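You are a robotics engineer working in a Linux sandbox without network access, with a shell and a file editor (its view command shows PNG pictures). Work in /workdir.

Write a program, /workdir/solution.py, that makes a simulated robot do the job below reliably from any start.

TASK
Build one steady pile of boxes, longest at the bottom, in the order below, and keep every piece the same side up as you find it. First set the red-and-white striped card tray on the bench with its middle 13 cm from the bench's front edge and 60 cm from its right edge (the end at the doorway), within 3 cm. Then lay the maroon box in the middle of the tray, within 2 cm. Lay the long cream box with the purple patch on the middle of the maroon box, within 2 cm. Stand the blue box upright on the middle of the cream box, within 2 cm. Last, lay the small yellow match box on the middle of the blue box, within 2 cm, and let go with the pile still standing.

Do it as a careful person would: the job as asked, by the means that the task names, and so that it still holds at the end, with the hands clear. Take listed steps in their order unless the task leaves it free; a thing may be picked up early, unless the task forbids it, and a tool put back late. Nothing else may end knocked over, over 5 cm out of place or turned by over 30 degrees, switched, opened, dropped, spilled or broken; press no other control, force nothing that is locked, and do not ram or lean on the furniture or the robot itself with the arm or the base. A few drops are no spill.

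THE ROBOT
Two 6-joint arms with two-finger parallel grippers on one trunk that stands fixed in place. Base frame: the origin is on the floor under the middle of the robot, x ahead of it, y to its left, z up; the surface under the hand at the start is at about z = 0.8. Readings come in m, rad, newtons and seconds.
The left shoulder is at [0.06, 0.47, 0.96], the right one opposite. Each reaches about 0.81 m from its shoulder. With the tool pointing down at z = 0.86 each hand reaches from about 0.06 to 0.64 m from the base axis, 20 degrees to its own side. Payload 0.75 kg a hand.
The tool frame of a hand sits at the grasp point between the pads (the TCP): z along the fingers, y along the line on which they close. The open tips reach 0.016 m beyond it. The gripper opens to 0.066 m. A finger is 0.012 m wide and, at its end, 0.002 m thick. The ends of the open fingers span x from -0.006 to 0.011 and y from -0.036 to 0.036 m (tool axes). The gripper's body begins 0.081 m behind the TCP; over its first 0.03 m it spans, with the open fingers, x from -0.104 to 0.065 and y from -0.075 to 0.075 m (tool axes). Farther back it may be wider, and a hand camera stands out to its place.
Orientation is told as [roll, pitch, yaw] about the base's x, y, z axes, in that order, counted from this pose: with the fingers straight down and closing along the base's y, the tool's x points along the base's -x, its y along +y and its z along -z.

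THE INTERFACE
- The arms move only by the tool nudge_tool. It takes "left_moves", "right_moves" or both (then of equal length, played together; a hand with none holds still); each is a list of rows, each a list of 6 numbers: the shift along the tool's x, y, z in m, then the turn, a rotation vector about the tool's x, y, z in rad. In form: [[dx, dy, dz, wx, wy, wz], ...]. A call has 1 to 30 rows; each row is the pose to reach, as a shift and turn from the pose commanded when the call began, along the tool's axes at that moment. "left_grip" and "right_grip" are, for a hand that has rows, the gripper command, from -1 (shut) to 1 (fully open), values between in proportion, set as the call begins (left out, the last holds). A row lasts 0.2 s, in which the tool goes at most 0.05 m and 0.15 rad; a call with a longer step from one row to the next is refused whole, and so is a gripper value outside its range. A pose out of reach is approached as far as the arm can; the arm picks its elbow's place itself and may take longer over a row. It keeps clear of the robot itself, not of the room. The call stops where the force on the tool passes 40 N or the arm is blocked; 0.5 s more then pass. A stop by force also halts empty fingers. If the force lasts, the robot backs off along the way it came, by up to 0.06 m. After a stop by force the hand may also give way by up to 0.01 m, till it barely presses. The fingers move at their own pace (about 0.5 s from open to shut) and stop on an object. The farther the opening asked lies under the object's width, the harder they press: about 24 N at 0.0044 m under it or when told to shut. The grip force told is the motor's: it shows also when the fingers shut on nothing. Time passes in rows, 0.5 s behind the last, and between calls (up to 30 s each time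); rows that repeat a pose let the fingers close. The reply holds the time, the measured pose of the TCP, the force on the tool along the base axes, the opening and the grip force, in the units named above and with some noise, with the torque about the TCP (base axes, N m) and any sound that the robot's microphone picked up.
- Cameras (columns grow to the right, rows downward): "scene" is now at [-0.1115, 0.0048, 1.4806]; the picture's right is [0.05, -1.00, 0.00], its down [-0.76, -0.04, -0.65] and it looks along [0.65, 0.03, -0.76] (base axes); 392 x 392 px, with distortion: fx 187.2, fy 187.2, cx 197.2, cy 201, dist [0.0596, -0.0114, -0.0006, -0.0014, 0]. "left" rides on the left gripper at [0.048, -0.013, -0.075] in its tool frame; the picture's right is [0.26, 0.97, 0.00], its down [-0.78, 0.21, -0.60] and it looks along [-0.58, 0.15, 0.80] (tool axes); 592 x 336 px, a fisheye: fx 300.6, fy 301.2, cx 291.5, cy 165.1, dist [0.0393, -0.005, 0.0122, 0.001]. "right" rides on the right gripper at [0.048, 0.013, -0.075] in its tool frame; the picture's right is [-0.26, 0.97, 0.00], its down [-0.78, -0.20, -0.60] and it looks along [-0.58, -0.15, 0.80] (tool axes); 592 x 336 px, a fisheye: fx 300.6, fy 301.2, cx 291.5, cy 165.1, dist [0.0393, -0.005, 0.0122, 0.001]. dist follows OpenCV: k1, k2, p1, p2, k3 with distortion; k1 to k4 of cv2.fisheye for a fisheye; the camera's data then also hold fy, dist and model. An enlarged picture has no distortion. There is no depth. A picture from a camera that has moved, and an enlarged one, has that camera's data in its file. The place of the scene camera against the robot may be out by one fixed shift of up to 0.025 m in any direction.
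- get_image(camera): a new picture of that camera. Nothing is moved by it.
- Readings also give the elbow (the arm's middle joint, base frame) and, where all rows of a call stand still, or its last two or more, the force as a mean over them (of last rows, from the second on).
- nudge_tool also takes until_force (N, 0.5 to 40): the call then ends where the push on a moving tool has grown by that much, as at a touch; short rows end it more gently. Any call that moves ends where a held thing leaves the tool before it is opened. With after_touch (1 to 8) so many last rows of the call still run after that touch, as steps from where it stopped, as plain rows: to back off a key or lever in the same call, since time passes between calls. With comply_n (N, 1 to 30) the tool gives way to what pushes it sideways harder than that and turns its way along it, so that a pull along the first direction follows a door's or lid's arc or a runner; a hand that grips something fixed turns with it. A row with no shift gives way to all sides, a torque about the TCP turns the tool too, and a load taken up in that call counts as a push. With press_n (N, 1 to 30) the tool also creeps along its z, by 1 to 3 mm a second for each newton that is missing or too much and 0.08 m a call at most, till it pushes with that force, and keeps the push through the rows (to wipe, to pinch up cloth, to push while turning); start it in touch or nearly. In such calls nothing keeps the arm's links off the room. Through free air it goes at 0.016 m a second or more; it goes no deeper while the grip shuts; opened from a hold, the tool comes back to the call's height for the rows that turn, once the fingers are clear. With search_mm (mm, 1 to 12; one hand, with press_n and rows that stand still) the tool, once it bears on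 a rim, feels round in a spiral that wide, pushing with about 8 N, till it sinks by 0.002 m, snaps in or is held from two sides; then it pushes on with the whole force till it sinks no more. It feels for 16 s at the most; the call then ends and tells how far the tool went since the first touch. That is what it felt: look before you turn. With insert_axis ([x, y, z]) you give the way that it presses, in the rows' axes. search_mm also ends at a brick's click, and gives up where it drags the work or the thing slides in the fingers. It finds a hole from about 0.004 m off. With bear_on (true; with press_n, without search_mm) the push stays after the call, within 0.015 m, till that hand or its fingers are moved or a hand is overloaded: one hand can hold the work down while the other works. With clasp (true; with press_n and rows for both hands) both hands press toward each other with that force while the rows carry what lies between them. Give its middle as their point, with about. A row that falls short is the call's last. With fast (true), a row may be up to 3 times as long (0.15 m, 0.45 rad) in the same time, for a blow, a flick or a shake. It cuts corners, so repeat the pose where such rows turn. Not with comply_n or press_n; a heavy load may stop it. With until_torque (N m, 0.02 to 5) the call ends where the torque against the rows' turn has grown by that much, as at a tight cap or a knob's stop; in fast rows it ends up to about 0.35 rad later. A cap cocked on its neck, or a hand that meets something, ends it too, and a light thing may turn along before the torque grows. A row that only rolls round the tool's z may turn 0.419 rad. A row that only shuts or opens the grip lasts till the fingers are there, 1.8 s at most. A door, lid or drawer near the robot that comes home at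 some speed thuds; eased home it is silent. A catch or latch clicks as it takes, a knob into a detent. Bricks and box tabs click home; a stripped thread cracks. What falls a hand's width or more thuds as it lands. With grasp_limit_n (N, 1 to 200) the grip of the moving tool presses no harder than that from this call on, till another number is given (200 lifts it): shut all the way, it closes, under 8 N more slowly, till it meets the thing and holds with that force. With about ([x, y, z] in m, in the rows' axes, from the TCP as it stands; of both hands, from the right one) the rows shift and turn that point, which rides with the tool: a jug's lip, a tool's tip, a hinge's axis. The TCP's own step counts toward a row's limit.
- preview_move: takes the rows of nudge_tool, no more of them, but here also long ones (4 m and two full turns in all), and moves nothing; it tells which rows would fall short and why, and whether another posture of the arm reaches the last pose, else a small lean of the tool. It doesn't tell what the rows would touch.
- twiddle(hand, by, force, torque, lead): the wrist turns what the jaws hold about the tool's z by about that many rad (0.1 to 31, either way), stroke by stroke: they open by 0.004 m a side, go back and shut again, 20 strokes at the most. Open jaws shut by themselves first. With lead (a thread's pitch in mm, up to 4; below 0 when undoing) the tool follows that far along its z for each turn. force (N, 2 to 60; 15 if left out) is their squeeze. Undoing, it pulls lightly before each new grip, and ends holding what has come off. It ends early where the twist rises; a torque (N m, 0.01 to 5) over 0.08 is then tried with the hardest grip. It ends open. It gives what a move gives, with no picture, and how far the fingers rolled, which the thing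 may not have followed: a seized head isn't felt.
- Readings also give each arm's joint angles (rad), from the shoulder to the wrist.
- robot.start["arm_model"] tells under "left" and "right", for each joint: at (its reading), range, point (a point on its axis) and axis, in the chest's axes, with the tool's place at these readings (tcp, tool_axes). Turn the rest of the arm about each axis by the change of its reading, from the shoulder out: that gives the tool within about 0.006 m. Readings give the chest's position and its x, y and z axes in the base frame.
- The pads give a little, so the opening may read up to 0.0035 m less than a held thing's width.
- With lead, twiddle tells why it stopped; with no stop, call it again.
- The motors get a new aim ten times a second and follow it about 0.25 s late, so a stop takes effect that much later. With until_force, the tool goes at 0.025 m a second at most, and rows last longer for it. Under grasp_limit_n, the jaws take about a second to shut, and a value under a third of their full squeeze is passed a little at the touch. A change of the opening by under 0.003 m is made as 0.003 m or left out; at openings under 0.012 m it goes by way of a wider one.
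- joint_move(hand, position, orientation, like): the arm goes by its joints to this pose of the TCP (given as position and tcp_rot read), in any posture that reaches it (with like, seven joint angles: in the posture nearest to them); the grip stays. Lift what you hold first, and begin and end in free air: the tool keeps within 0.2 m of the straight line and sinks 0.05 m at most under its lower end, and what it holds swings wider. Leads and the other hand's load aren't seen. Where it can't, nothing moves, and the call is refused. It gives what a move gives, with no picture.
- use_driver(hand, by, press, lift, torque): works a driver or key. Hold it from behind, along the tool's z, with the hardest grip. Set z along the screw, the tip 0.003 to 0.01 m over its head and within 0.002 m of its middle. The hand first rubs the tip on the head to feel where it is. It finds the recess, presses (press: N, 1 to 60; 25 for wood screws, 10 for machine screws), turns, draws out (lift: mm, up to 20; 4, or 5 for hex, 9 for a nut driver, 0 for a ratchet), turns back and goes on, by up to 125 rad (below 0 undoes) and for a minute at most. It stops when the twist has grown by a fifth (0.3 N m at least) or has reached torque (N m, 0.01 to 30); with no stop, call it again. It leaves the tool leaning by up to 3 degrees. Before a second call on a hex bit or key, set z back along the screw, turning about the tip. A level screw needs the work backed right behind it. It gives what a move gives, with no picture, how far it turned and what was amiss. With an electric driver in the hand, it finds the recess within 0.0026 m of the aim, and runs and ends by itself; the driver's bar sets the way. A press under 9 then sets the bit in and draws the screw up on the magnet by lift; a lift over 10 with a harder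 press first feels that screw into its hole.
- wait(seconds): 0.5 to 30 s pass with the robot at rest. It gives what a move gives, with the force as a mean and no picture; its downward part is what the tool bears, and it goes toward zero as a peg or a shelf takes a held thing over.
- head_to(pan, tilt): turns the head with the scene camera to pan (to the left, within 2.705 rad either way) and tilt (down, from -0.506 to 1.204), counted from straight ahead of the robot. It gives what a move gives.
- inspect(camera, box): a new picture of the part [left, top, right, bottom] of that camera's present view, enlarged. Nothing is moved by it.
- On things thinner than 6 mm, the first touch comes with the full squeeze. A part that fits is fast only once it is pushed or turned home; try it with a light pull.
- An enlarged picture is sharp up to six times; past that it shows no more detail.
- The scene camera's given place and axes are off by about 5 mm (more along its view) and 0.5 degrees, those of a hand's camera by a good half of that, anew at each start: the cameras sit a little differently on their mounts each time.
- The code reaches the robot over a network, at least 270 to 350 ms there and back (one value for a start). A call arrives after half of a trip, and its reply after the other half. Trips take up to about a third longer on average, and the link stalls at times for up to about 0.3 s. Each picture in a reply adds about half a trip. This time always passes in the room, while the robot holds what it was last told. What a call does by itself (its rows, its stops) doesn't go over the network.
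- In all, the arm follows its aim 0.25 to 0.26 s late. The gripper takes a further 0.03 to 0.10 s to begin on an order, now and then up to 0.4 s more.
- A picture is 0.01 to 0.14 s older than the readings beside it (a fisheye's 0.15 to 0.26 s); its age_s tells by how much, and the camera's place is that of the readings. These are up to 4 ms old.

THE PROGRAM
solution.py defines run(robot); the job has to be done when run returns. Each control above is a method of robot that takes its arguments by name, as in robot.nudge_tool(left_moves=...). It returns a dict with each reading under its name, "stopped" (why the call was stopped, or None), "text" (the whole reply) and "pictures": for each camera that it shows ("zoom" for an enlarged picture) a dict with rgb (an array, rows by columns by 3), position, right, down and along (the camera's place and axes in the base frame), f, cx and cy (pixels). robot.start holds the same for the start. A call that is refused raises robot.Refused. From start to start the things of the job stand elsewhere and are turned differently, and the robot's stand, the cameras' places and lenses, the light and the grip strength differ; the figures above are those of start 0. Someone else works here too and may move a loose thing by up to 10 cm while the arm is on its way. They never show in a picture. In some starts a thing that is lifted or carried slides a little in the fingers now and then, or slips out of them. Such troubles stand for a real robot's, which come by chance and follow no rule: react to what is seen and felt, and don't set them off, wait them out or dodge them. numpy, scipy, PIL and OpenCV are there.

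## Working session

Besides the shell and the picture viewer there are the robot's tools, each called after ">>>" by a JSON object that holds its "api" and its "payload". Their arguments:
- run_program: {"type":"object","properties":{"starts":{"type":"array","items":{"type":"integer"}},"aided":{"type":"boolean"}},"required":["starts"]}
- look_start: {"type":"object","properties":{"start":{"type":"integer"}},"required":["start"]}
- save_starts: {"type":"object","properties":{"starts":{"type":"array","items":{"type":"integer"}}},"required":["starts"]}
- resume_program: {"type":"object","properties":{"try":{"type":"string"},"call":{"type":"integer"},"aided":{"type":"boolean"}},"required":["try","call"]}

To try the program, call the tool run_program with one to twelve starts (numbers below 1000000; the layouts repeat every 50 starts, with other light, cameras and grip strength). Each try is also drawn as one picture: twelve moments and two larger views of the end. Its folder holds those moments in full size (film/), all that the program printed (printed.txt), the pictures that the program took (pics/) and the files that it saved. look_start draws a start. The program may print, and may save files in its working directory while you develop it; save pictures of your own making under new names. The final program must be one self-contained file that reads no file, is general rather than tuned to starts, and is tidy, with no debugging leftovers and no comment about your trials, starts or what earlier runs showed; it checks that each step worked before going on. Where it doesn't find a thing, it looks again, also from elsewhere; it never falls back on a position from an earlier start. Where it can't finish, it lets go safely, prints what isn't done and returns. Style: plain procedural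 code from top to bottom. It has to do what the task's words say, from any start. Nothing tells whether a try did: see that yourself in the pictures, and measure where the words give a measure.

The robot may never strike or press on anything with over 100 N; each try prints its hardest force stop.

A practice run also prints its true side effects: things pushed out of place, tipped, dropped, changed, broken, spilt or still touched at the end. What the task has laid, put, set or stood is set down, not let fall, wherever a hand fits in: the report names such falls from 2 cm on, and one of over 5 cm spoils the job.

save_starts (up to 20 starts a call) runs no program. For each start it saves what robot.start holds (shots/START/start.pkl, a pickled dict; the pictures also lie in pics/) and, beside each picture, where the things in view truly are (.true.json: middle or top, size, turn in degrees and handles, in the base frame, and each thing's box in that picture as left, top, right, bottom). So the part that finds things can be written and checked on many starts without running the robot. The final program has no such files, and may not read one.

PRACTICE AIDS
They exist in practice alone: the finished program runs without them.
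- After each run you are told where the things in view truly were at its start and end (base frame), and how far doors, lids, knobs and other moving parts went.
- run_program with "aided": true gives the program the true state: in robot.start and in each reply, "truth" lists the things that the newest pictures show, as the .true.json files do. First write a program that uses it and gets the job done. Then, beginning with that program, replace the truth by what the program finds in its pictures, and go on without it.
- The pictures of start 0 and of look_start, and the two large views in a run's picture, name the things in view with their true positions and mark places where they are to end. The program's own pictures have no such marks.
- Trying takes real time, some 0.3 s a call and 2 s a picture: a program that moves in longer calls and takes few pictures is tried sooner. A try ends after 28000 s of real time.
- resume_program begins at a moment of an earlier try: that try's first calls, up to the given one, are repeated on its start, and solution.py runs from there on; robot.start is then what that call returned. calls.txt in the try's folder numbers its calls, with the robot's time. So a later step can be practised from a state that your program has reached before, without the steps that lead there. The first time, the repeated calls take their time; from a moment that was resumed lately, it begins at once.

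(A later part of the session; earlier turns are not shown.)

View /workdir/v/a.png

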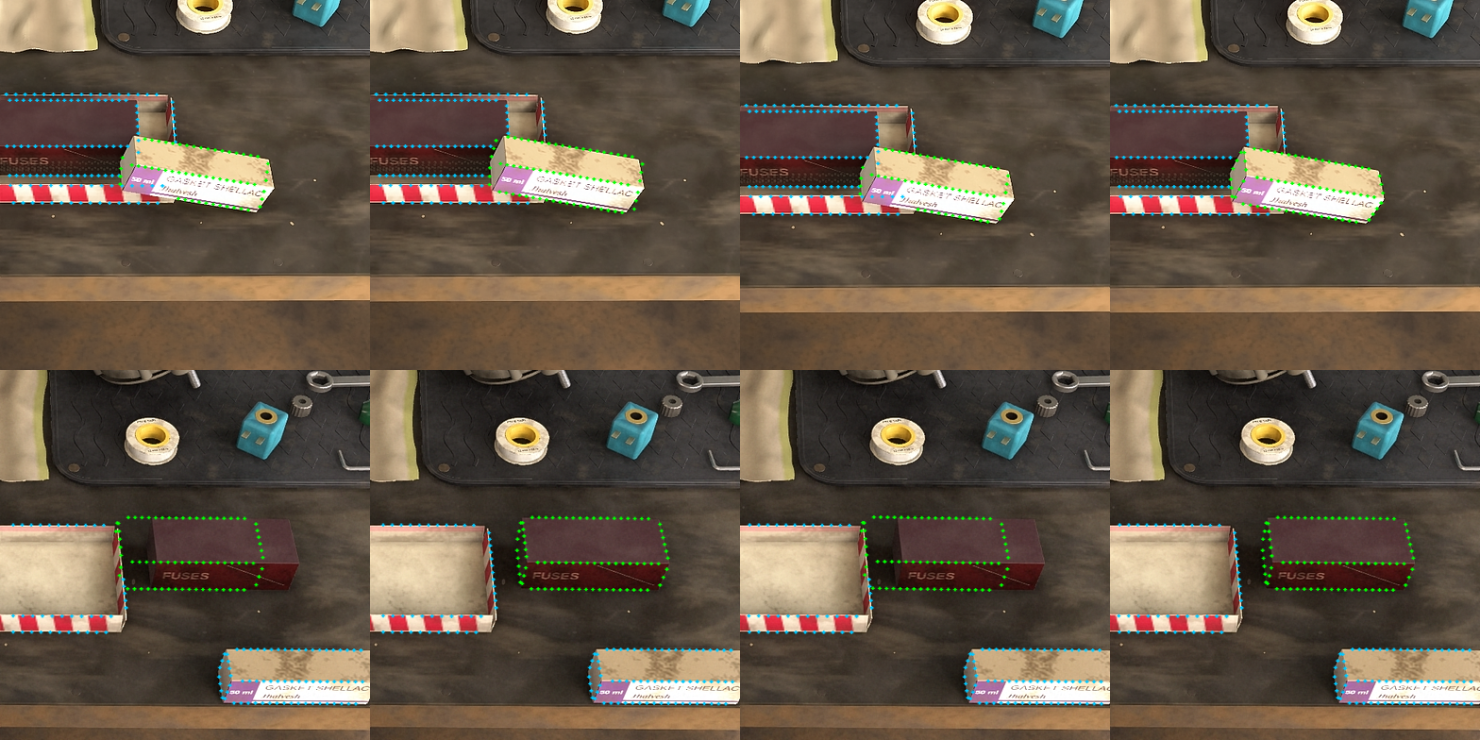

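```bash
cd /workdir && ls && wc -l src/*.py && cat src/c_survey.py
```

```text
__pycache__
base.py
clean.py
dev.py
devlib.py
ed.py
exp1.py
exp2.py
exp3.py
fin.py
fit0.py
geo.py
lst.py
mk.sh
mont.py
mv.py
ov.py
p1.py
p2.py
pics
plt.py
rep.py
replay.py
runs
shots
slips.py
solution.py
src
src_012
src_013
src_014
start0
t1.py
t10.py
t11.py
t12.py
t13.py
t14.py
t15.py
t16.py
t17.py
t18.py
t19.py
t2.py
t20.py
t21.py
t22.py
t23.py
t24.py
t25.py
t26.py
t27.py
t3.py
t4.py
t5.py
t6.py
t7.py
t8.py
t9.py
tr.py
v
  341 src/a_geometry.py
  354 src/b_vision.py
  272 src/c_survey.py
  174 src/d_motion.py
  236 src/e_plan.py
  323 src/f_handle.py
 1700 total
# ---------------------------------------------------------------- taking pictures

def scene_view(job, place, size):
    """An enlarged scene picture, `size` pixels of the whole view wide, around a place."""
    whole = job["whole scene"]
    limit = np.array(whole["rgb"].shape[1::-1]) - size
    left, top = (int(v) for v in np.clip(project(whole, place) - size / 2, 0, limit))
    reply = job["robot"].inspect(camera="scene", box=[left, top, left + size, top + size])
    return corrected_scene(job, reply["pictures"]["zoom"])


def corrected_scene(job, picture):
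    view = current(dict(new_view(picture), free=job["scene error"]))
    mask_robot(job, view)
    mark_colours(job, view)
    return view


def close_view(job, thing):
    return scene_view(job, thing["p"], 65)


def wide_views(job):
    """Overlapping pictures of the front of the bench."""
    places = to_world(job["bench"], block((0.13,), (0.1, 0.45, 0.8, 1.15), (0,)))
    return [scene_view(job, place, 140) for place in places]


def turn_head(job, pan):
    job["read"] = job["robot"].head_to(pan=pan, tilt=HEAD_TILT)
    job["whole scene"] = new_view(job["robot"].get_image(camera="scene")["pictures"]["scene"])


def hand_view(job, hand):
    """A hand camera's picture, free to be off by as much as that hand may be."""
    view = new_view(job["robot"].get_image(camera=hand)["pictures"][hand])
    pose = read_pose(job["read"], hand)
    view["p"] = view["p"] + pose["R"] @ job["mount"][hand]
    mean, covariance = expected_error(job, hand, joint_angles(job, hand))
    view["free"] = freedom(pose["p"], covariance + np.diag([0.001] * 3 + [0.005] * 3) ** 2, mean)
    mask_robot(job, current(view), hand)
    view_now = current(view)
    mark_colours(job, view_now)
    view["colour"] = view_now["colour"]
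    return view


def finger_view(readings, hand, picture):
    """A picture of the open fingers, with the camera's pose in the tool's frame."""
    return relative(read_pose(readings, hand), new_view(picture))


def calibrate_mount(job, hand, views):
    """Find from the fingers' outline how far the camera sits from its nominal place."""
    fingers = {"name": "fingers", "p": np.zeros(3), "R": np.eye(3)}
    free = freedom(np.zeros(3), [0.0025] * 3 + [1e-4] * 3)
    views = [dict(view, free=free) for view in views]
    search(views, [fingers], free)
    if agreement(views, fingers, [])["share"] > 0.55:
        job["mount"][hand] = free["x"][:3]


def sight_hand(job, hand, wanted):
    """Look with a hand and learn its error; False if the wanted piece isn't where expected."""
    view = hand_view(job, hand)
    free, things = view["free"], list(job["things"].values())
    search([view], things, free)
    fit = agreement([view], job["things"][wanted], things)
    if fit["met"] < 12 or fit["share"] < 0.55:
        return False
    prior = np.linalg.inv(free["covariance"])
    noise = np.linalg.inv(np.linalg.inv(free["spread"]) - 0.999 * prior)
    error = free["x"] + noise @ prior @ (free["x"] - free["mean"])
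    learn_error(job, hand, error, noise + np.diag([0.0006] * 3 + [0.004] * 3) ** 2)
    return True


# ---------------------------------------------------------------- finding the bench and the pieces

def on_a_level(thing, shift, twist):
    """The piece, free to slide and turn on what it stands on."""
    return dict(thing, free=freedom(thing["p"], [shift, shift, 1e-4, 1e-3, 1e-3, twist]))


def likely_places(job, view, model):
    """The best few places and turns of a piece by its colour, from a top view of the picture."""
    cell = 0.004
    xs = job["bench"]["p"][0] + np.arange(-0.12, CLEAR_DEPTH + 0.2, cell)
    ys = job["bench"]["p"][1] + np.arange(-0.08, 1.4, cell)
    height = model["p"][2]
    others = others_than(job, model["name"])
    colour, seen = from_above(view, view["colour"][model["name"]], xs, ys, height, others)
    points = block(xs, ys, (height,))
    if seen.sum() < 100:
        return []
    evidence = np.where(seen, colour - 0.4, 0).astype(np.float32)
    sight = points[seen.ravel()].mean(0) - view["p"]
    found = []
    for yaw in np.arange(0, np.pi, np.pi / 18):
        shape = corners(dict(model, R=turn(yaw * UP) @ model["R"])) - model["p"]
        shadow = (shape - shape[:, 2:] * sight / sight[2])[:, 1::-1] / cell + 35
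        hull = cv2.convexHull(np.rint(shadow * 16).astype(np.int32))
        inside = cv2.fillConvexPoly(np.zeros((71, 71), np.uint8), hull, 1, shift=4)
        around = cv2.dilate(inside, np.ones((9, 9), np.uint8)) - inside
        template = np.float32(inside / inside.sum() - around / around.sum())
        match = cv2.filter2D(evidence, -1, template, borderType=cv2.BORDER_CONSTANT)
        for _ in range(3):
            i, j = np.unravel_index(match.argmax(), match.shape)
            found.append((match[i, j], np.array([xs[i], ys[j], height]), yaw))
            match[max(i - 12, 0):i + 13, max(j - 12, 0):j + 13] = -1
    places = []
    for match, p, yaw in sorted(found, key=lambda entry: -entry[0]):
        if match > 0.2 and all(np.linalg.norm(p - place["p"]) > 0.04 for _, place in places):
            places.append((match, dict(model, p=p, R=turn(yaw * UP) @ model["R"])))
    return places[:3]


def others_than(job, name):
    return [thing for thing in job["things"].values() if thing["name"] != name]


def fit_thing(job, views, thing, count=1200):
    """Fit a piece that has a freedom; the result carries how well the pictures agree."""
    things = others_than(job, thing["name"]) + [thing]
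    search(views, things, thing["free"], count)
    fit = agreement(views, thing, things)
    fit["merit"] = (fit["met"] / (fit["count"] + 10) + 0.5 * fit["colour"]
                    - 0.06 * (tilt_of(current(thing)) > 0.02))
    fit["likely"] = (fit["count"] >= 8 and fit["share"] > 0.55
                     and fit["colour"] > max(0.3, 1.2 - fit["share"]))
    fit["certain"] = fit["likely"] and fit["count"] >= 20 and fit["share"] > 0.85
    return dict(current(thing), **fit)


def best_of(fits):
    likely = [fit for fit in fits if fit and fit["likely"]]
    return max(likely, key=lambda fit: fit["merit"], default=None)


def fit_standing(job, views, thing, shift, twist):
    """Fit a piece on its level; one that looks nearly the same another way round, both ways."""
    best = fit_thing(job, views, on_a_level(thing, shift, twist))
    other_way = {"tray": np.pi, "blue": np.pi / 2}.get(thing["name"])
    if other_way and tilt_of(thing) < 0.3:
        turned = on_a_level(dict(best, R=turn(other_way * UP) @ best["R"]), 0.003, 0.03)
        best = max(best, fit_thing(job, views, turned), key=lambda fit: fit["merit"])
    return best


def fit_closely(job, thing):
    return fit_standing(job, [close_view(job, thing)], thing, 0.004, 0.05)


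def candidates(job, views, name, face):
    """The likeliest places of a piece on the bench, each with the picture that shows it."""
    places = [(match, place, view) for view in views
              for match, place in likely_places(job, view, resting(name, (0, 0), 0, BENCH_Z, face))]
    return [entry[1:] for entry in sorted(places, key=lambda entry: -entry[0])[:4]]


def find_in(job, views, name):
    """The best likely fit of a piece upright on the bench in these pictures, or None."""
    return best_of([fit_standing(job, [view], place, 0.006, 0.15)
                    for place, view in candidates(job, views, name, FACES_DOWN[0])])


def overlaps(job, thing):
    edges = along_edges(corners(thing), 0.004)
    return bottom_of(thing) < BENCH_Z or any(
        min(distance_to(other, edges).min(),
            distance_to(thing, along_edges(corners(other), 0.004)).min()) < -0.0008
        for other in others_than(job, thing["name"]))


def fit_leaning(job, view, place):
    """Fit a piece at any tilt, at the distance from the camera where it rests on something."""
    place = offset(place, 0.008 * UP)
    loose = dict(place, free=freedom(place["p"], [0.01, 0.01, 0.008, 0.22, 0.22, 0.25]))
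    fit = fit_thing(job, [view], loose, 5000)
    ray = (fit["p"] - view["p"]) / np.linalg.norm(fit["p"] - view["p"])
    distances = np.arange(-0.05, 0.03, 0.002)
    blocked = np.array([overlaps(job, offset(fit, distance * ray)) for distance in distances])
    touching = distances[1:][blocked[1:] & ~blocked[:-1]]
    if not len(touching):
        return None
    fit = offset(fit, min(touching, key=abs) * ray)
    return fit_thing(job, [view], dict(fit, free=freedom(fit["p"], [0.001] * 3 + [0.02] * 3)))


def right_way_round(job, view, thing, stood_at):
    """A box on its side, with its top where its print is lighter, else away from where it stood."""
    points = visible_faces(view, thing, others_than(job, thing["name"]))
    heights = to_local(thing, points)[:, 2] / SIZE[thing["name"]][2]
    light = pick(view["contrast"], project(view, points)).mean(1)
    upper, lower = (light[np.abs(heights - middle) < 0.2] for middle in (0.25, -0.25))
    clue = 0.1 * np.sign((thing["p"] - stood_at) @ thing["R"][:, 2])
    if len(upper) and len(lower):
        clue += upper.mean() - lower.mean()
    return thing if clue > 0 else dict(thing, R=thing["R"] * [-1, 1, -1])


def find_fallen(job, views, name, stood_at):
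    """The best likely fit of a piece that lies on its side or leans on something, or None."""
    fits = []
    for face in FACES_DOWN[:1 if name == "tray" else 3]:
        for place, _ in candidates(job, views, name, face)[:2]:
            view = close_view(job, place)
            flat = fit_standing(job, [view], place, 0.006, 0.15)
            fit = flat if flat["certain"] else best_of([flat, fit_leaning(job, view, place)])
            if fit and tilt_of(fit) > np.pi / 4:
                fit = right_way_round(job, view, fit, stood_at)
            fits.append(fit)
    return best_of(fits)


def step_profiles(job, views, xs, ys, axis):
    """Colour steps along one base axis in a top view of the bench, summed over the pictures."""
    steps, counts = 0, 0
    for view in views:
        picture, seen = from_above(view, view["contrast"], xs, ys, BENCH_Z, job["things"].values())
        seen = cv2.erode(seen.astype(np.uint8), np.ones((7, 7), np.uint8))
        steps += np.gradient(cv2.GaussianBlur(picture, (0, 0), 1.0), axis=axis) * seen[..., None]
        counts += seen
    return steps, counts


def line_strengths(steps, seen, slope, pieces):
    """For every row, the colour step that most of a line with this slope has in common."""
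    height, width = seen.shape
    shear = np.float32([[1, 0, 0], [slope, 1, -slope * width / 2]])
    flags = cv2.INTER_LINEAR | cv2.WARP_INVERSE_MAP
    steps = cv2.warpAffine(steps, shear, (width, height), flags=flags)
    seen = cv2.warpAffine(seen.astype(np.float32), shear, (width, height), flags=flags)
    means = [steps[:, part].sum(1) / (seen[:, part].sum(1, keepdims=True) + 3)
             for part in np.array_split(np.arange(width), pieces)]
    return np.linalg.norm(np.median(means, axis=0), axis=1)


def find_bench(job, views):
    """The bench's front right corner, with x pointing into the bench and y along its front."""
    cell = 0.002
    behind = np.median([thing["p"][0] for thing in job["things"].values()]) - 0.03
    xs, ys = np.arange(behind - 0.25, behind, cell), np.arange(-0.5, 0.5, cell)
    steps, seen = step_profiles(job, views, xs, ys, 0)
    slope = max(np.arange(-0.2, 0.2, 0.004),
                key=lambda slope: np.sum(line_strengths(steps, seen, slope, 9) ** 2))
    strength = line_strengths(steps, seen, slope, 9)
    before, here, after = strength[:-2], strength[1:-1], strength[2:]
    peaks = (here >= before) & (here > after) & (here > EDGE_STEP)
    if not peaks.any():
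        return None
    front = np.array([xs[1:-1][peaks].max(), ys.mean(), BENCH_Z])
    axes = turn(-np.arctan(slope) * UP)
    xs, ys = front[0] - 0.6 * slope + np.arange(0.02, 0.2, cell), np.arange(-0.95, -0.35, cell)
    steps, seen = step_profiles(job, views, xs, ys, 1)
    strength = line_strengths(steps.transpose(1, 0, 2).copy(), seen.T.copy(), -slope, 5)
    if strength.max() < EDGE_STEP:
        return None
    right = np.array([xs.mean(), ys[strength.argmax()], BENCH_Z])
    return {"p": front + axes[:, 1] * ((right - front) @ axes[:, 1]), "R": axes}


def calibrate_scene(job, views):
    """The pieces' known sizes give the scene camera's true height and lean over the bench."""
    free = freedom(views[0]["p"], [0.015, 0.015, 0.015, 0.006, 0.006, 0.006])
    views = [dict(view, free=free) for view in views]
    things = [on_a_level(thing, 0.05, 0.1) for thing in job["things"].values()]
    adjust(views, things, (4, 4, 3, 3, 3, 2, 2))
    job["scene error"] = free
    job["things"] = {thing["name"]: current(thing) for thing in things}
```

```bash
cd /workdir && cat src/f_handle.py
```

```text
# ---------------------------------------------------------------- keeping track of the pieces

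def find_pieces(job):
    """Look where each piece was last seen, and all over the bench unless it is certainly there."""
    views = None
    for name in ("tray", "cream", "blue", "maroon", "yellow"):
        known = job["things"].pop(name, None)
        found = fit = known and fit_closely(job, known)
        if not (found and found["certain"]):
            views = views or wide_views(job)
            rough = find_in(job, views, name)
            found = best_of([fit, rough and fit_closely(job, rough)])
        if known and not (found and found["certain"]):
            found = best_of([found, find_fallen(job, views, name, known["p"])])
        if found or (fit and fit["count"] < 8):
            job["things"][name] = found or known


def missing_pieces(job):
    return [name for name in ORDER if name not in job["things"]]


def find_missing_in(job, views):
    for name in missing_pieces(job):
        found = find_in(job, views, name)
        if found and found["share"] > 0.8:
            job["things"][name] = found


def look_elsewhere(job):
    """Look for missing pieces with the head turned, and then with the hands' cameras."""
    for pan in (-0.4, 0.4):
        if missing_pieces(job):
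            turn_head(job, pan)
            find_missing_in(job, wide_views(job))
            turn_head(job, 0.0)
    for hand in HANDS:
        for ahead, inward, heading in ((0.14, 0.1, -1.4), (0.1, 0.0, -0.5), (0.05, 0.05, 0.8)):
            place = rest_pose(job, hand)["p"] + [ahead, -inward * SIDE[hand], -0.03]
            lookout = {"p": place, "R": tool_axes(heading * SIDE[hand], 0.0)}
            if missing_pieces(job) and travel(job, hand, raised_clear(job, hand, lookout, 0.05)):
                view = hand_view(job, hand)
                if job["things"]:
                    search([view], list(job["things"].values()), view["free"])
                find_missing_in(job, [current(view)])
        withdraw(job, hand)


def survey(job):
    """Clear the view, calibrate the cameras, and find the pieces and the bench's edges."""
    for hand in HANDS:
        fingers = [finger_view(job["robot"].start, hand, job["robot"].start["pictures"][hand])]
        withdraw(job, hand)
        picture = job["robot"].get_image(camera=hand)["pictures"][hand]
        calibrate_mount(job, hand, fingers + [finger_view(job["read"], hand, picture)])
    turn_head(job, 0.0)
    find_pieces(job)
    if len(job["things"]) < 3:
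        look_elsewhere(job)
    if not job["things"]:
        return False
    calibrate_scene(job, wide_views(job) + [close_view(job, t) for t in job["things"].values()])
    bench = find_bench(job, wide_views(job))
    for pan in (-0.4, -0.2, 0.2):
        if not bench:
            turn_head(job, pan)
            bench = find_bench(job, wide_views(job))
            turn_head(job, 0.0)
    job["bench"] = bench or job["bench"]
    return bench is not None


# ---------------------------------------------------------------- handling a piece

def still_there(job, name):
    """Check in a close-up that nobody has moved a piece, unless the arm hides it."""
    thing, view = job["things"][name], close_view(job, job["things"][name])
    fit = fit_thing(job, [view], on_a_level(thing, 0.002, 0.02))
    if fit["count"] < 25:
        return True
    best = fit if fit["certain"] else best_of([fit, find_in(job, [view], name)])
    if not best or level_distance(best["p"], thing["p"]) > 0.012:
        return False
    if fit["certain"] and not is_near(fit, thing, 0.002, 0.03):
        job["things"][name] = fit
    return True


def pick_up(job, plan):
    """Look, look again from close by, and take hold; False if the piece isn't in the fingers."""
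    name, hand = plan["name"], plan["hand"]
    if not (travel(job, hand, raised_clear(job, hand, look_pose(plan["take"], plan), 0.03))
            and still_there(job, name) and sight_hand(job, hand, name)):
        return False
    if plan["opening"] < FULL_OPENING:
        set_opening(job, hand, plan["opening"])
    take = attached(job["things"][name], plan["pose"])
    if not (settle(job, hand, backed_off(take, plan["stroke"]), 0.003)
            and sight_hand(job, hand, name)
            and settle(job, hand, backed_off(take, plan["stroke"] - 0.008))
            and settle(job, hand, take)):
        back_away(job, plan)
        return False
    set_opening(job, hand, 0.0)
    job["grip width"] = opening_of(job, hand)
    if abs(job["grip width"] - plan["width"] + 0.0015) > 0.005:
        let_go(job, plan)
        return False
    job["load"][hand] = relative(true_pose(job, hand), job["things"][name])
    job["seat"] = dict(job["load"][hand], met=np.inf)
    job["seat"] = seat_in_fingers(job, hand) or job["seat"]
    return True


def is_holding(job, hand):
    return opening_of(job, hand) > 0.5 * job["grip width"]


def back_away(job, plan):
    hand = plan["hand"]
    follow(job, hand, [backed_off(true_pose(job, hand), plan["stroke"] + 0.02)])


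def let_go(job, plan):
    hand, name = plan["hand"], plan["name"]
    relax(job, hand)
    job["load"][hand] = None
    job["things"][name] = landed(job, job["things"][name])
    set_opening(job, hand, plan["opening"])
    back_away(job, plan)


def slide_spread(job, hand):
    """How far the load may have slid and turned in the fingers. Askew, it spreads the jaws."""
    slide = GRIP_DEPTH[job["load"][hand]["name"]] / 3
    askew = 0.02 + abs(opening_of(job, hand) - job["grip width"]) / 0.02
    return np.array([slide, 0.002, slide, askew, 0.1, askew])


def seat_in_fingers(job, hand):
    """How the hand's own camera sees its load sit: as before, otherwise, or (None) not at all."""
    view, seat = relative(true_pose(job, hand), current(hand_view(job, hand))), job["seat"]
    if agreement([view], seat, [])["met"] > 0.8 * seat["met"]:
        return seat
    slid = dict(seat, free=freedom(np.zeros(3), slide_spread(job, hand)))
    search([view], [slid], slid["free"])
    fit = agreement([view], slid, [])
    return dict(current(slid), **fit) if fit["met"] > 14 and fit["share"] > 0.6 else None


def sight_load(job, hand, helper=None):
    """Measure how the load sits in the fingers, then where it is; None if it isn't seen there."""
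    if not is_holding(job, hand):
        return None
    pose, name = true_pose(job, hand), job["load"][hand]["name"]
    covariance = expected_error(job, hand, joint_angles(job, hand))[1]
    covariance += np.diag([0.002] * 3 + [0.01] * 3) ** 2
    seat = seat_in_fingers(job, hand)
    if seat is not job["seat"]:
        slide = np.kron(np.eye(2), pose["R"]) * slide_spread(job, hand) * (0.5 if seat else 1)
        covariance += slide @ slide.T
    if seat:
        job["load"][hand] = attached(seat, relative(job["seat"], job["load"][hand]))
        job["seat"] = seat
    load = dict(attached(pose, job["load"][hand]), free=freedom(pose["p"], covariance))
    things = others_than(job, name) + [load]
    views = [close_view(job, load)]
    search(views, things, load["free"])
    if helper:
        views.append(hand_view(job, helper))
        search(views[1:], things, views[1]["free"])
        search(views, things, load["free"])
        adjust(views, things)
    from_outside = agreement(views, load, things)
    if from_outside["count"] >= 12 and from_outside["share"] > 0.55:
        job["load"][hand] = relative(pose, current(load))
    elif not seat:
        return None
    move_load(job, hand)
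    return job["things"][name]


def holding_at(job, hand, target, height):
    """The hand's pose that holds its load this high over the target."""
    return attached(offset(target, height * UP), inverted(job["load"][hand]))


def lift(job, hand):
    """Raise the load off what it stands on; True if it still sits in the fingers as it did."""
    before = job["load"][hand]
    if not (follow(job, hand, [raised_clear(job, hand, true_pose(job, hand), CARRY_CLEARANCE)])
            and sight_load(job, hand)):
        return False
    slid = job["load"][hand]["p"] - before["p"]
    turned = turn_between(before["R"], job["load"][hand]["R"])
    return (np.hypot(slid[0], slid[2]) < 0.003 + GRIP_DEPTH[before["name"]] / 4
            and np.linalg.norm(turned) < 0.25)


def carry_over(job, hand, target):
    over = raised_clear(job, hand, holding_at(job, hand, target, 0), CARRY_CLEARANCE)
    return travel(job, hand, over)


def watch_pile(job, hand, target):
    """Bring a free hand's camera to where it sees the pile from the side."""
    heading = -1.2 * SIDE[hand]
    p = target["p"] - 0.22 * level_direction(heading)
    p[2] = bottom_of(target) + 0.13
    travel(job, hand, raised_clear(job, hand, {"p": p, "R": tool_axes(heading, 0.35)}, 0.03))


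def line_up(job, hand, target, helper):
    """Bring the load just over the target by sight; False if it is blocked or lost from sight."""
    for _ in range(5):
        load = job["things"][target["name"]]
        if is_near(load, offset(target, HOVER_HEIGHT * UP), 0.003, 0.025):
            break
        too_low = bottom_of(target) + HOVER_HEIGHT - bottom_of(load)
        if too_low > 0.005:
            settle(job, hand, offset(true_pose(job, hand), too_low * UP))
        settle(job, hand, holding_at(job, hand, target, HOVER_HEIGHT))
        if job["read"]["stopped"] or not sight_load(job, hand, helper):
            return False
    return True


def touch_down(job, hand, target):
    """Lower the load in small steps until the hand stops following."""
    if not follow(job, hand, [holding_at(job, hand, target, 0.001)]):
        return
    for _ in range(10):
        before = true_pose(job, hand)
        if not drive(job, hand, [offset(before, -0.0025 * UP)]):
            return
        if before["p"][2] - true_pose(job, hand)["p"][2] < 0.0012:
            return


def set_down(job, hand, target):
    """Carry the load to its target and lower it there; True once it is seen to rest on it."""
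    if not (is_holding(job, hand) and carry_over(job, hand, target)):
        return False
    on_pile = bottom_of(target) > BENCH_Z + 0.001
    helper = OTHER[hand] if on_pile else None
    if on_pile:
        watch_pile(job, helper, target)
    load = sight_load(job, hand, helper)
    if load and (not on_pile or still_there(job, piece_below(target["name"]))):
        for allowed in (0.006, 0.008, 0.01) if on_pile else (0.016, 0.02):
            if not (load and line_up(job, hand, target, helper)):
                break
            touch_down(job, hand, target)
            load = sight_load(job, hand, helper)
            if load and is_near(load, target, allowed, 0.15):
                return True
    withdraw(job, OTHER[hand])
    return False


def move_piece(job, plan):
    """Do one planned move. A piece that can't be set on its target goes back where it was."""
    hand, target, origin = plan["hand"], plan["target"], job["things"][plan["name"]]
    done = pick_up(job, plan)
    if done:
        done = lift(job, hand) and (set_down(job, hand, target) or set_down(job, hand, target))
        if not done and is_holding(job, hand):
            if level_distance(job["things"][plan["name"]]["p"], origin["p"]) > 0.015:
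                carry_over(job, hand, origin)
            touch_down(job, hand, origin)
        let_go(job, plan)
    if not done:
        job["failed plans"].append(plan)
    withdraw(job, hand)
    withdraw(job, OTHER[hand])


# ---------------------------------------------------------------- the job

def new_job(robot):
    start = robot.start
    return {
        "robot": robot, "read": start,
        "arm": {hand: {key: np.array(value) for key, value in start["arm_model"][hand].items()}
                for hand in HANDS},
        "chest": {"p": np.array(start["chest position"]), "R": np.array(start["chest axes"]).T},
        "aim": {hand: read_pose(start, hand) for hand in HANDS},
        "sag": {hand: np.zeros(7) for hand in HANDS},
        "mount": {hand: np.zeros(3) for hand in HANDS},
        "load": {hand: None for hand in HANDS}, "grip width": 0.0, "seat": None,
        "sightings": [], "noises": [], "scene error": None, "things": {}, "failed plans": [],
        "bench": {"p": np.array([FIRST_LOOK_AHEAD, -FROM_RIGHT_EDGE, BENCH_Z]), "R": np.eye(3)},
    }


def build_pile(job):
    """Look, make the next move, and look again. Returns what stood in the way, or None."""
    if not survey(job):
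        return "the pieces and the bench's edges were not found"
    for moves in itertools.count():
        find_pieces(job)
        look_elsewhere(job)
        name = next((name for name in ORDER if not is_in_place(job, name)), None)
        if name is None:
            return None
        if name not in job["things"]:
            return f"the {name} piece was not found"
        if moves == MOST_MOVES:
            return f"the {name} piece is still not in its place after {moves} moves"
        plan = next_plan(job, name)
        if plan is None:
            return f"there is no way to move the {name} piece"
        move_piece(job, plan)


def run(robot):
    job = new_job(robot)
    trouble = build_pile(job)
    if trouble:
        undone = ", ".join(name for name in ORDER if not is_in_place(job, name))
        print(f"Stopped because {trouble}. Not in the pile: {undone}.")
    else:
        print("The pile is built and the hands are clear.")
```

```bash
cd /workdir && cat src/a_geometry.py
```

```text
"""Build a pile on the bench: striped tray, maroon box, cream box, blue box, match box.

Every piece is modelled as a cuboid whose edges are fitted to the pictures. The same fit
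corrects the cameras' poses, and with them the difference between where a hand is read and
where it really is. All poses are kept in the frame of the corrected scene camera.

Pieces, cameras and hands are dicts with a place "p" and axes "R". The dict `job` holds all that
is known so far. The job itself is in build_pile and move_piece, at the end of the file.
"""
import itertools

import cv2
import numpy as np
from scipy.spatial.transform import Rotation

BENCH_Z = 0.8
FROM_FRONT_EDGE = 0.13
FROM_RIGHT_EDGE = 0.60
FIRST_LOOK_AHEAD = 0.28  # where the search for the bench's front edge begins
CLEAR_DEPTH = 0.25  # the bench is free of tools this far from its front edge
EDGE_STEP = 0.05  # the least colour step, per 2 mm, that counts as an edge of the bench

ORDER = ("tray", "maroon", "cream", "blue", "yellow")
SIZE = {
    "tray": np.array([0.1888, 0.109, 0.0204]),
    "maroon": np.array([0.1296, 0.0545, 0.040]),
    "cream": np.array([0.1238, 0.0316, 0.036]),
    "blue": np.array([0.0456, 0.0496, 0.0873]),
    "yellow": np.array([0.0498, 0.0358, 0.015]),
}
TRAY_FLOOR = 0.0035
TRAY_BEND = 0.0034  # at the rim, the end walls lean outward and both side walls lean one way
TOLERANCE = {"tray": 0.03, "maroon": 0.02, "cream": 0.02, "blue": 0.02, "yellow": 0.02}
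GRIP_DEPTH = {"tray": 0.013, "maroon": 0.026, "cream": 0.024, "blue": 0.038, "yellow": 0.012}
CARRY_CLEARANCE = 0.016
HOVER_HEIGHT = 0.009
MOST_MOVES = 24
HOPELESS = 40  # the cost of a move that leads nowhere
HEAD_TILT = 0.93

HANDS = ("left", "right")
OTHER = {"left": "right", "right": "left"}
SIDE = {"left": 1, "right": -1}
FULL_OPENING = 0.066
WRIST_TO_TCP = 0.2
ARM_LENGTH = 0.6  # from the shoulder to the wrist, stretched out
JOINT_LAG = np.array([0.002, 0.021, 0.0, 0.008, 0.0025, 0.003, 0.004])  # from friction, rad

UP = np.array([0.0, 0.0, 1.0])
TOOL_DOWN = np.diag([-1.0, 1.0, -1.0])
SIGNS = np.array(list(itertools.product((-1.0, 1.0), repeat=3)))
FACES_DOWN = Rotation.from_euler(
    "xy", [(0, 0), (90, 0), (0, 90), (-90, 0), (0, -90)], degrees=True).as_matrix()
EDGES = [(i, j) for i, j in itertools.combinations(range(8), 2) if i ^ j in (1, 2, 4)]


# ---------------------------------------------------------------- geometry

def turn(vector):
    return cv2.Rodrigues(np.asarray(vector, float))[0]


def turn_between(start, end):
    """The rotation vector, in base axes, that takes one set of axes to another."""
    return Rotation.from_matrix(end @ start.T).as_rotvec()


def wrap(angle, period=2 * np.pi):
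    return (angle + period / 2) % period - period / 2


def level_direction(angle):
    return np.array([np.cos(angle), np.sin(angle), 0.0])


def level_distance(points, point):
    return np.linalg.norm((points - point)[..., :2], axis=-1)


def tool_axes(heading, lean):
    """Fingers down, leaning toward the heading, closing across it."""
    return turn(heading * UP) @ turn([0, -lean, 0]) @ TOOL_DOWN


def resting(name, place, yaw, floor, face=FACES_DOWN[0]):
    """A piece flat on a floor at this height, upright unless another face is given."""
    centre = np.array([place[0], place[1], floor + np.abs(face[2]) @ SIZE[name] / 2])
    return {"name": name, "p": centre, "R": turn(yaw * UP) @ face}


def face_down(thing):
    """The quarter turn, if any, from upright to the face that the piece rests on."""
    return FACES_DOWN[np.argmax(FACES_DOWN[:, 2] @ thing["R"][2])]


def yaw_of(thing):
    axes = thing["R"] @ face_down(thing).T
    return np.arctan2(axes[1, 0], axes[0, 0])


def tilt_of(thing):
    return np.arccos(np.clip(thing["R"][2, 2], -1, 1))


def to_world(body, points):
    return body["p"] + points @ body["R"].T


def to_local(body, points):
    return (points - body["p"]) @ body["R"]


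def attached(parent, child):
    """The world pose of something whose pose is given in the parent's frame."""
    return dict(child, p=to_world(parent, child["p"]), R=parent["R"] @ child["R"])


def relative(parent, child):
    return dict(child, p=to_local(parent, child["p"]), R=parent["R"].T @ child["R"])


def inverted(pose):
    return {"p": -pose["p"] @ pose["R"], "R": pose["R"].T}


def offset(body, shift):
    return dict(body, p=body["p"] + shift)


def corners(thing):
    return to_world(thing, SIGNS * SIZE[thing["name"]] / 2)


def bottom_of(thing):
    return corners(thing)[:, 2].min()


def top_of(thing):
    return corners(thing)[:, 2].max()


def along_edges(vertices, spacing):
    """Points along the twelve edges of a six-faced solid."""
    points = []
    for i, j in EDGES:
        count = int(np.linalg.norm(vertices[i] - vertices[j]) / spacing) + 2
        points.append(np.linspace(vertices[i], vertices[j], count))
    return np.vstack(points)


def blocks_of(thing):
    """A piece as (centre, half size) blocks in its own frame; the tray is four walls."""
    half = SIZE[thing["name"]] / 2
    if thing["name"] != "tray":
        return [(np.zeros(3), half)]
    walls = []
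    for axis, sign in itertools.product((0, 1), (-1, 1)):
        centre, wall = np.zeros(3), half.copy()
        centre[axis], wall[axis] = sign * (half[axis] - 0.001), 0.001
        walls.append((centre, wall))
    return walls


def distance_to(thing, points):
    """Distance of each point from the piece, negative inside it."""
    distances = []
    for centre, half in blocks_of(thing):
        gap = np.abs(to_local(thing, points) - centre) - half
        distances.append(np.linalg.norm(np.maximum(gap, 0), axis=1) + np.minimum(gap.max(1), 0))
    return np.min(distances, axis=0)


def outside_footprint(thing, points):
    """Level distance of each point from the rectangle that the piece covers."""
    frame = {"p": thing["p"], "R": turn(yaw_of(thing) * UP)}
    half = np.abs(to_local(frame, corners(thing))).max(0)
    gap = (np.abs(to_local(frame, points)) - half)[..., :2]
    return np.linalg.norm(np.maximum(gap, 0), axis=-1) + np.minimum(gap.max(-1), 0)


def footprint_gap(first, second):
    return min(outside_footprint(first, along_edges(corners(second), 0.01)).min(),
               outside_footprint(second, along_edges(corners(first), 0.01)).min())


def hidden_by(thing, eye, points, grow=0.001):
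    """Which points the piece hides from the eye."""
    origin = to_local(thing, eye)
    rays = (points - eye) @ thing["R"] + 1e-12
    own_surface = 1 - 0.005 / np.linalg.norm(rays, axis=1)
    hidden = np.zeros(len(points), bool)
    for centre, half in blocks_of(thing):
        low = (centre - half - grow - origin) / rays
        high = (centre + half + grow - origin) / rays
        enter, leave = np.minimum(low, high).max(1), np.maximum(low, high).min(1)
        hidden |= (enter < leave) & (enter < own_surface) & (leave > 0)
    return hidden


# ---------------------------------------------------------------- the robot's own shape

def block(xs, ys, zs):
    return np.stack(np.meshgrid(xs, ys, zs, indexing="ij"), axis=-1).reshape(-1, 3).astype(float)


def finger_solids(opening):
    solids = []
    inner = opening / 2
    for side in (-1, 1):
        tip = block((-0.003, 0.008), (inner, inner + 0.003), (0.016,))
        root = block((-0.025, 0.020), (inner, inner + 0.029), (-0.045,))
        carriage = block((-0.026, 0.026), (inner, inner + 0.036), (-0.081, -0.040))
        solids += [np.vstack([tip, root]) * [1, side, 1], carriage * [1, side, 1]]
    return solids


def body_solids(hand):
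    camera_y = -0.013 * SIDE[hand]
    return [
        block((-0.035, 0.038), (-0.075, 0.075), (-0.125, -0.081)),
        block((0.036, 0.068), (camera_y - 0.015, camera_y + 0.015), (-0.105, -0.068)),
        block((-0.106, -0.030), (-0.026, 0.026), (-0.150, -0.078)),
        block((-0.045, 0.045), (-0.045, 0.045), (-0.245, -0.120)),
    ]


def hand_points(hand, opening):
    solids = finger_solids(opening) + body_solids(hand)
    return np.vstack([along_edges(solid, 0.012) for solid in solids])


def finger_edges():
    """Points and directions along the open fingers' outline, as a hand camera sees it."""
    outline = [((0.0075, -0.0002, 0.016), (-0.0019, -0.0002, 0.016), 3),
               ((-0.0019, -0.0002, 0.016), (-0.0181, 0.0042, -0.030), 8),
               ((0.0075, 0.0032, 0.016), (0.0138, 0.0162, -0.015), 8)]
    points, directions = [], []
    for side, (start, end, count) in itertools.product((-1, 1), outline):
        start, end = (np.array([start, end]) + [0, FULL_OPENING / 2, 0]) * [1, side, 1]
        for part in 0.1 + 0.8 * (np.arange(count) + 0.5) / count:
            points.append(start + part * (end - start))
            directions.append((end - start) / np.linalg.norm(end - start))
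    return np.array(points), np.array(directions)


# ---------------------------------------------------------------- kinematics

def forward(job, hand, angles):
    """The tool's pose at these joint angles, with every joint's axis and a point on it."""
    model = job["arm"][hand]
    axes_now, origin = job["chest"]["R"], job["chest"]["p"]
    axes, points = [], []
    for axis, point, rest, angle in zip(model["axis"], model["point"], model["at"], angles):
        axes.append(axes_now @ axis)
        points.append(axes_now @ point + origin)
        axes_now = axes_now @ turn(axis * (angle - rest))
        origin = points[-1] - axes_now @ point
    p = axes_now @ model["tcp"] + origin
    axes, points = np.array(axes), np.array(points)
    jacobian = np.vstack([np.cross(axes, p - points).T, axes.T])
    return {"p": p, "R": axes_now @ model["tool_axes"].T, "joints": points, "jacobian": jacobian}


def inverse(job, hand, pose, angles):
    """The joint angles near the given ones that come closest to the pose."""
    low, high = job["arm"][hand]["range"].T
    weight = np.array([1, 1, 1, 0.2, 0.2, 0.2])
    for _ in range(40):
        now = forward(job, hand, angles)
        error = weight * np.r_[pose["p"] - now["p"], turn_between(now["R"], pose["R"])]
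        if np.linalg.norm(error) < 5e-5:
            break
        jacobian = weight[:, None] * now["jacobian"]
        step = jacobian.T @ np.linalg.solve(jacobian @ jacobian.T + 1e-4 * np.eye(6), error)
        angles = np.clip(angles + step * min(1, 0.3 / np.abs(step).max()), low, high)
    return angles


def joint_angles(job, hand):
    return np.array(job["read"][hand + "_joint angles"])


def opening_of(job, hand):
    return job["read"][hand + "_gripper_width"]


def read_pose(readings, hand):
    axes = Rotation.from_euler("xyz", readings[hand + "_tcp_rot"]).as_matrix() @ TOOL_DOWN
    return {"p": np.array(readings[hand + "_position"]), "R": axes}


# ---------------------------------------------------------------- how far the hands are off

def posture(job, hand, angles):
    """What a hand's error (shift, then turn) is made of at these joint angles."""
    pose = forward(job, hand, angles)
    basis = np.zeros((6, 17))
    basis[3:, :7] = 0.035 * pose["jacobian"][3:]
    basis[:3, 7:14] = 0.008 * pose["jacobian"][:3]
    basis[:3, 14:] = 0.003 * pose["R"]
    return {"hand": hand, "angles": angles, "basis": basis}


def error_covariance(first, second):
    """Both hands share the scene camera's shift; each adds its own, smooth with posture."""
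    shared = np.diag([0.015, 0.015, 0.006, 0.004, 0.004, 0.008]) ** 2
    if first["hand"] != second["hand"]:
        return shared
    apart = np.sum((first["angles"] - second["angles"]) ** 2 * [4, 4, 0, 4, 1, 1, 1])
    local = np.exp(-apart / 2) * np.diag([0.002] * 3 + [0.008] * 3) ** 2
    return shared + first["basis"] @ second["basis"].T + local


def learn_error(job, hand, error, noise):
    job["sightings"].append(dict(posture(job, hand, joint_angles(job, hand)), error=error))
    job["noises"].append(noise)
    seen = job["sightings"]
    total = np.block([[error_covariance(a, b) for b in seen] for a in seen])
    for k, own in enumerate(job["noises"]):
        total[6 * k:6 * k + 6, 6 * k:6 * k + 6] += own
    job["error weights"] = np.linalg.inv(total)


def expected_error(job, hand, angles):
    """Mean and covariance of a hand's error, by Gaussian regression on all sightings."""
    here = posture(job, hand, angles)
    covariance = error_covariance(here, here)
    if not job["sightings"]:
        return np.zeros(6), covariance
    link = np.hstack([error_covariance(here, seen) for seen in job["sightings"]])
    gain = link @ job["error weights"]
    errors = np.concatenate([seen["error"] for seen in job["sightings"]])
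    return gain @ errors, covariance - gain @ link.T


def true_pose(job, hand):
    pose = read_pose(job["read"], hand)
    error = expected_error(job, hand, joint_angles(job, hand))[0]
    return {"p": pose["p"] + error[:3], "R": turn(error[3:]) @ pose["R"]}
```

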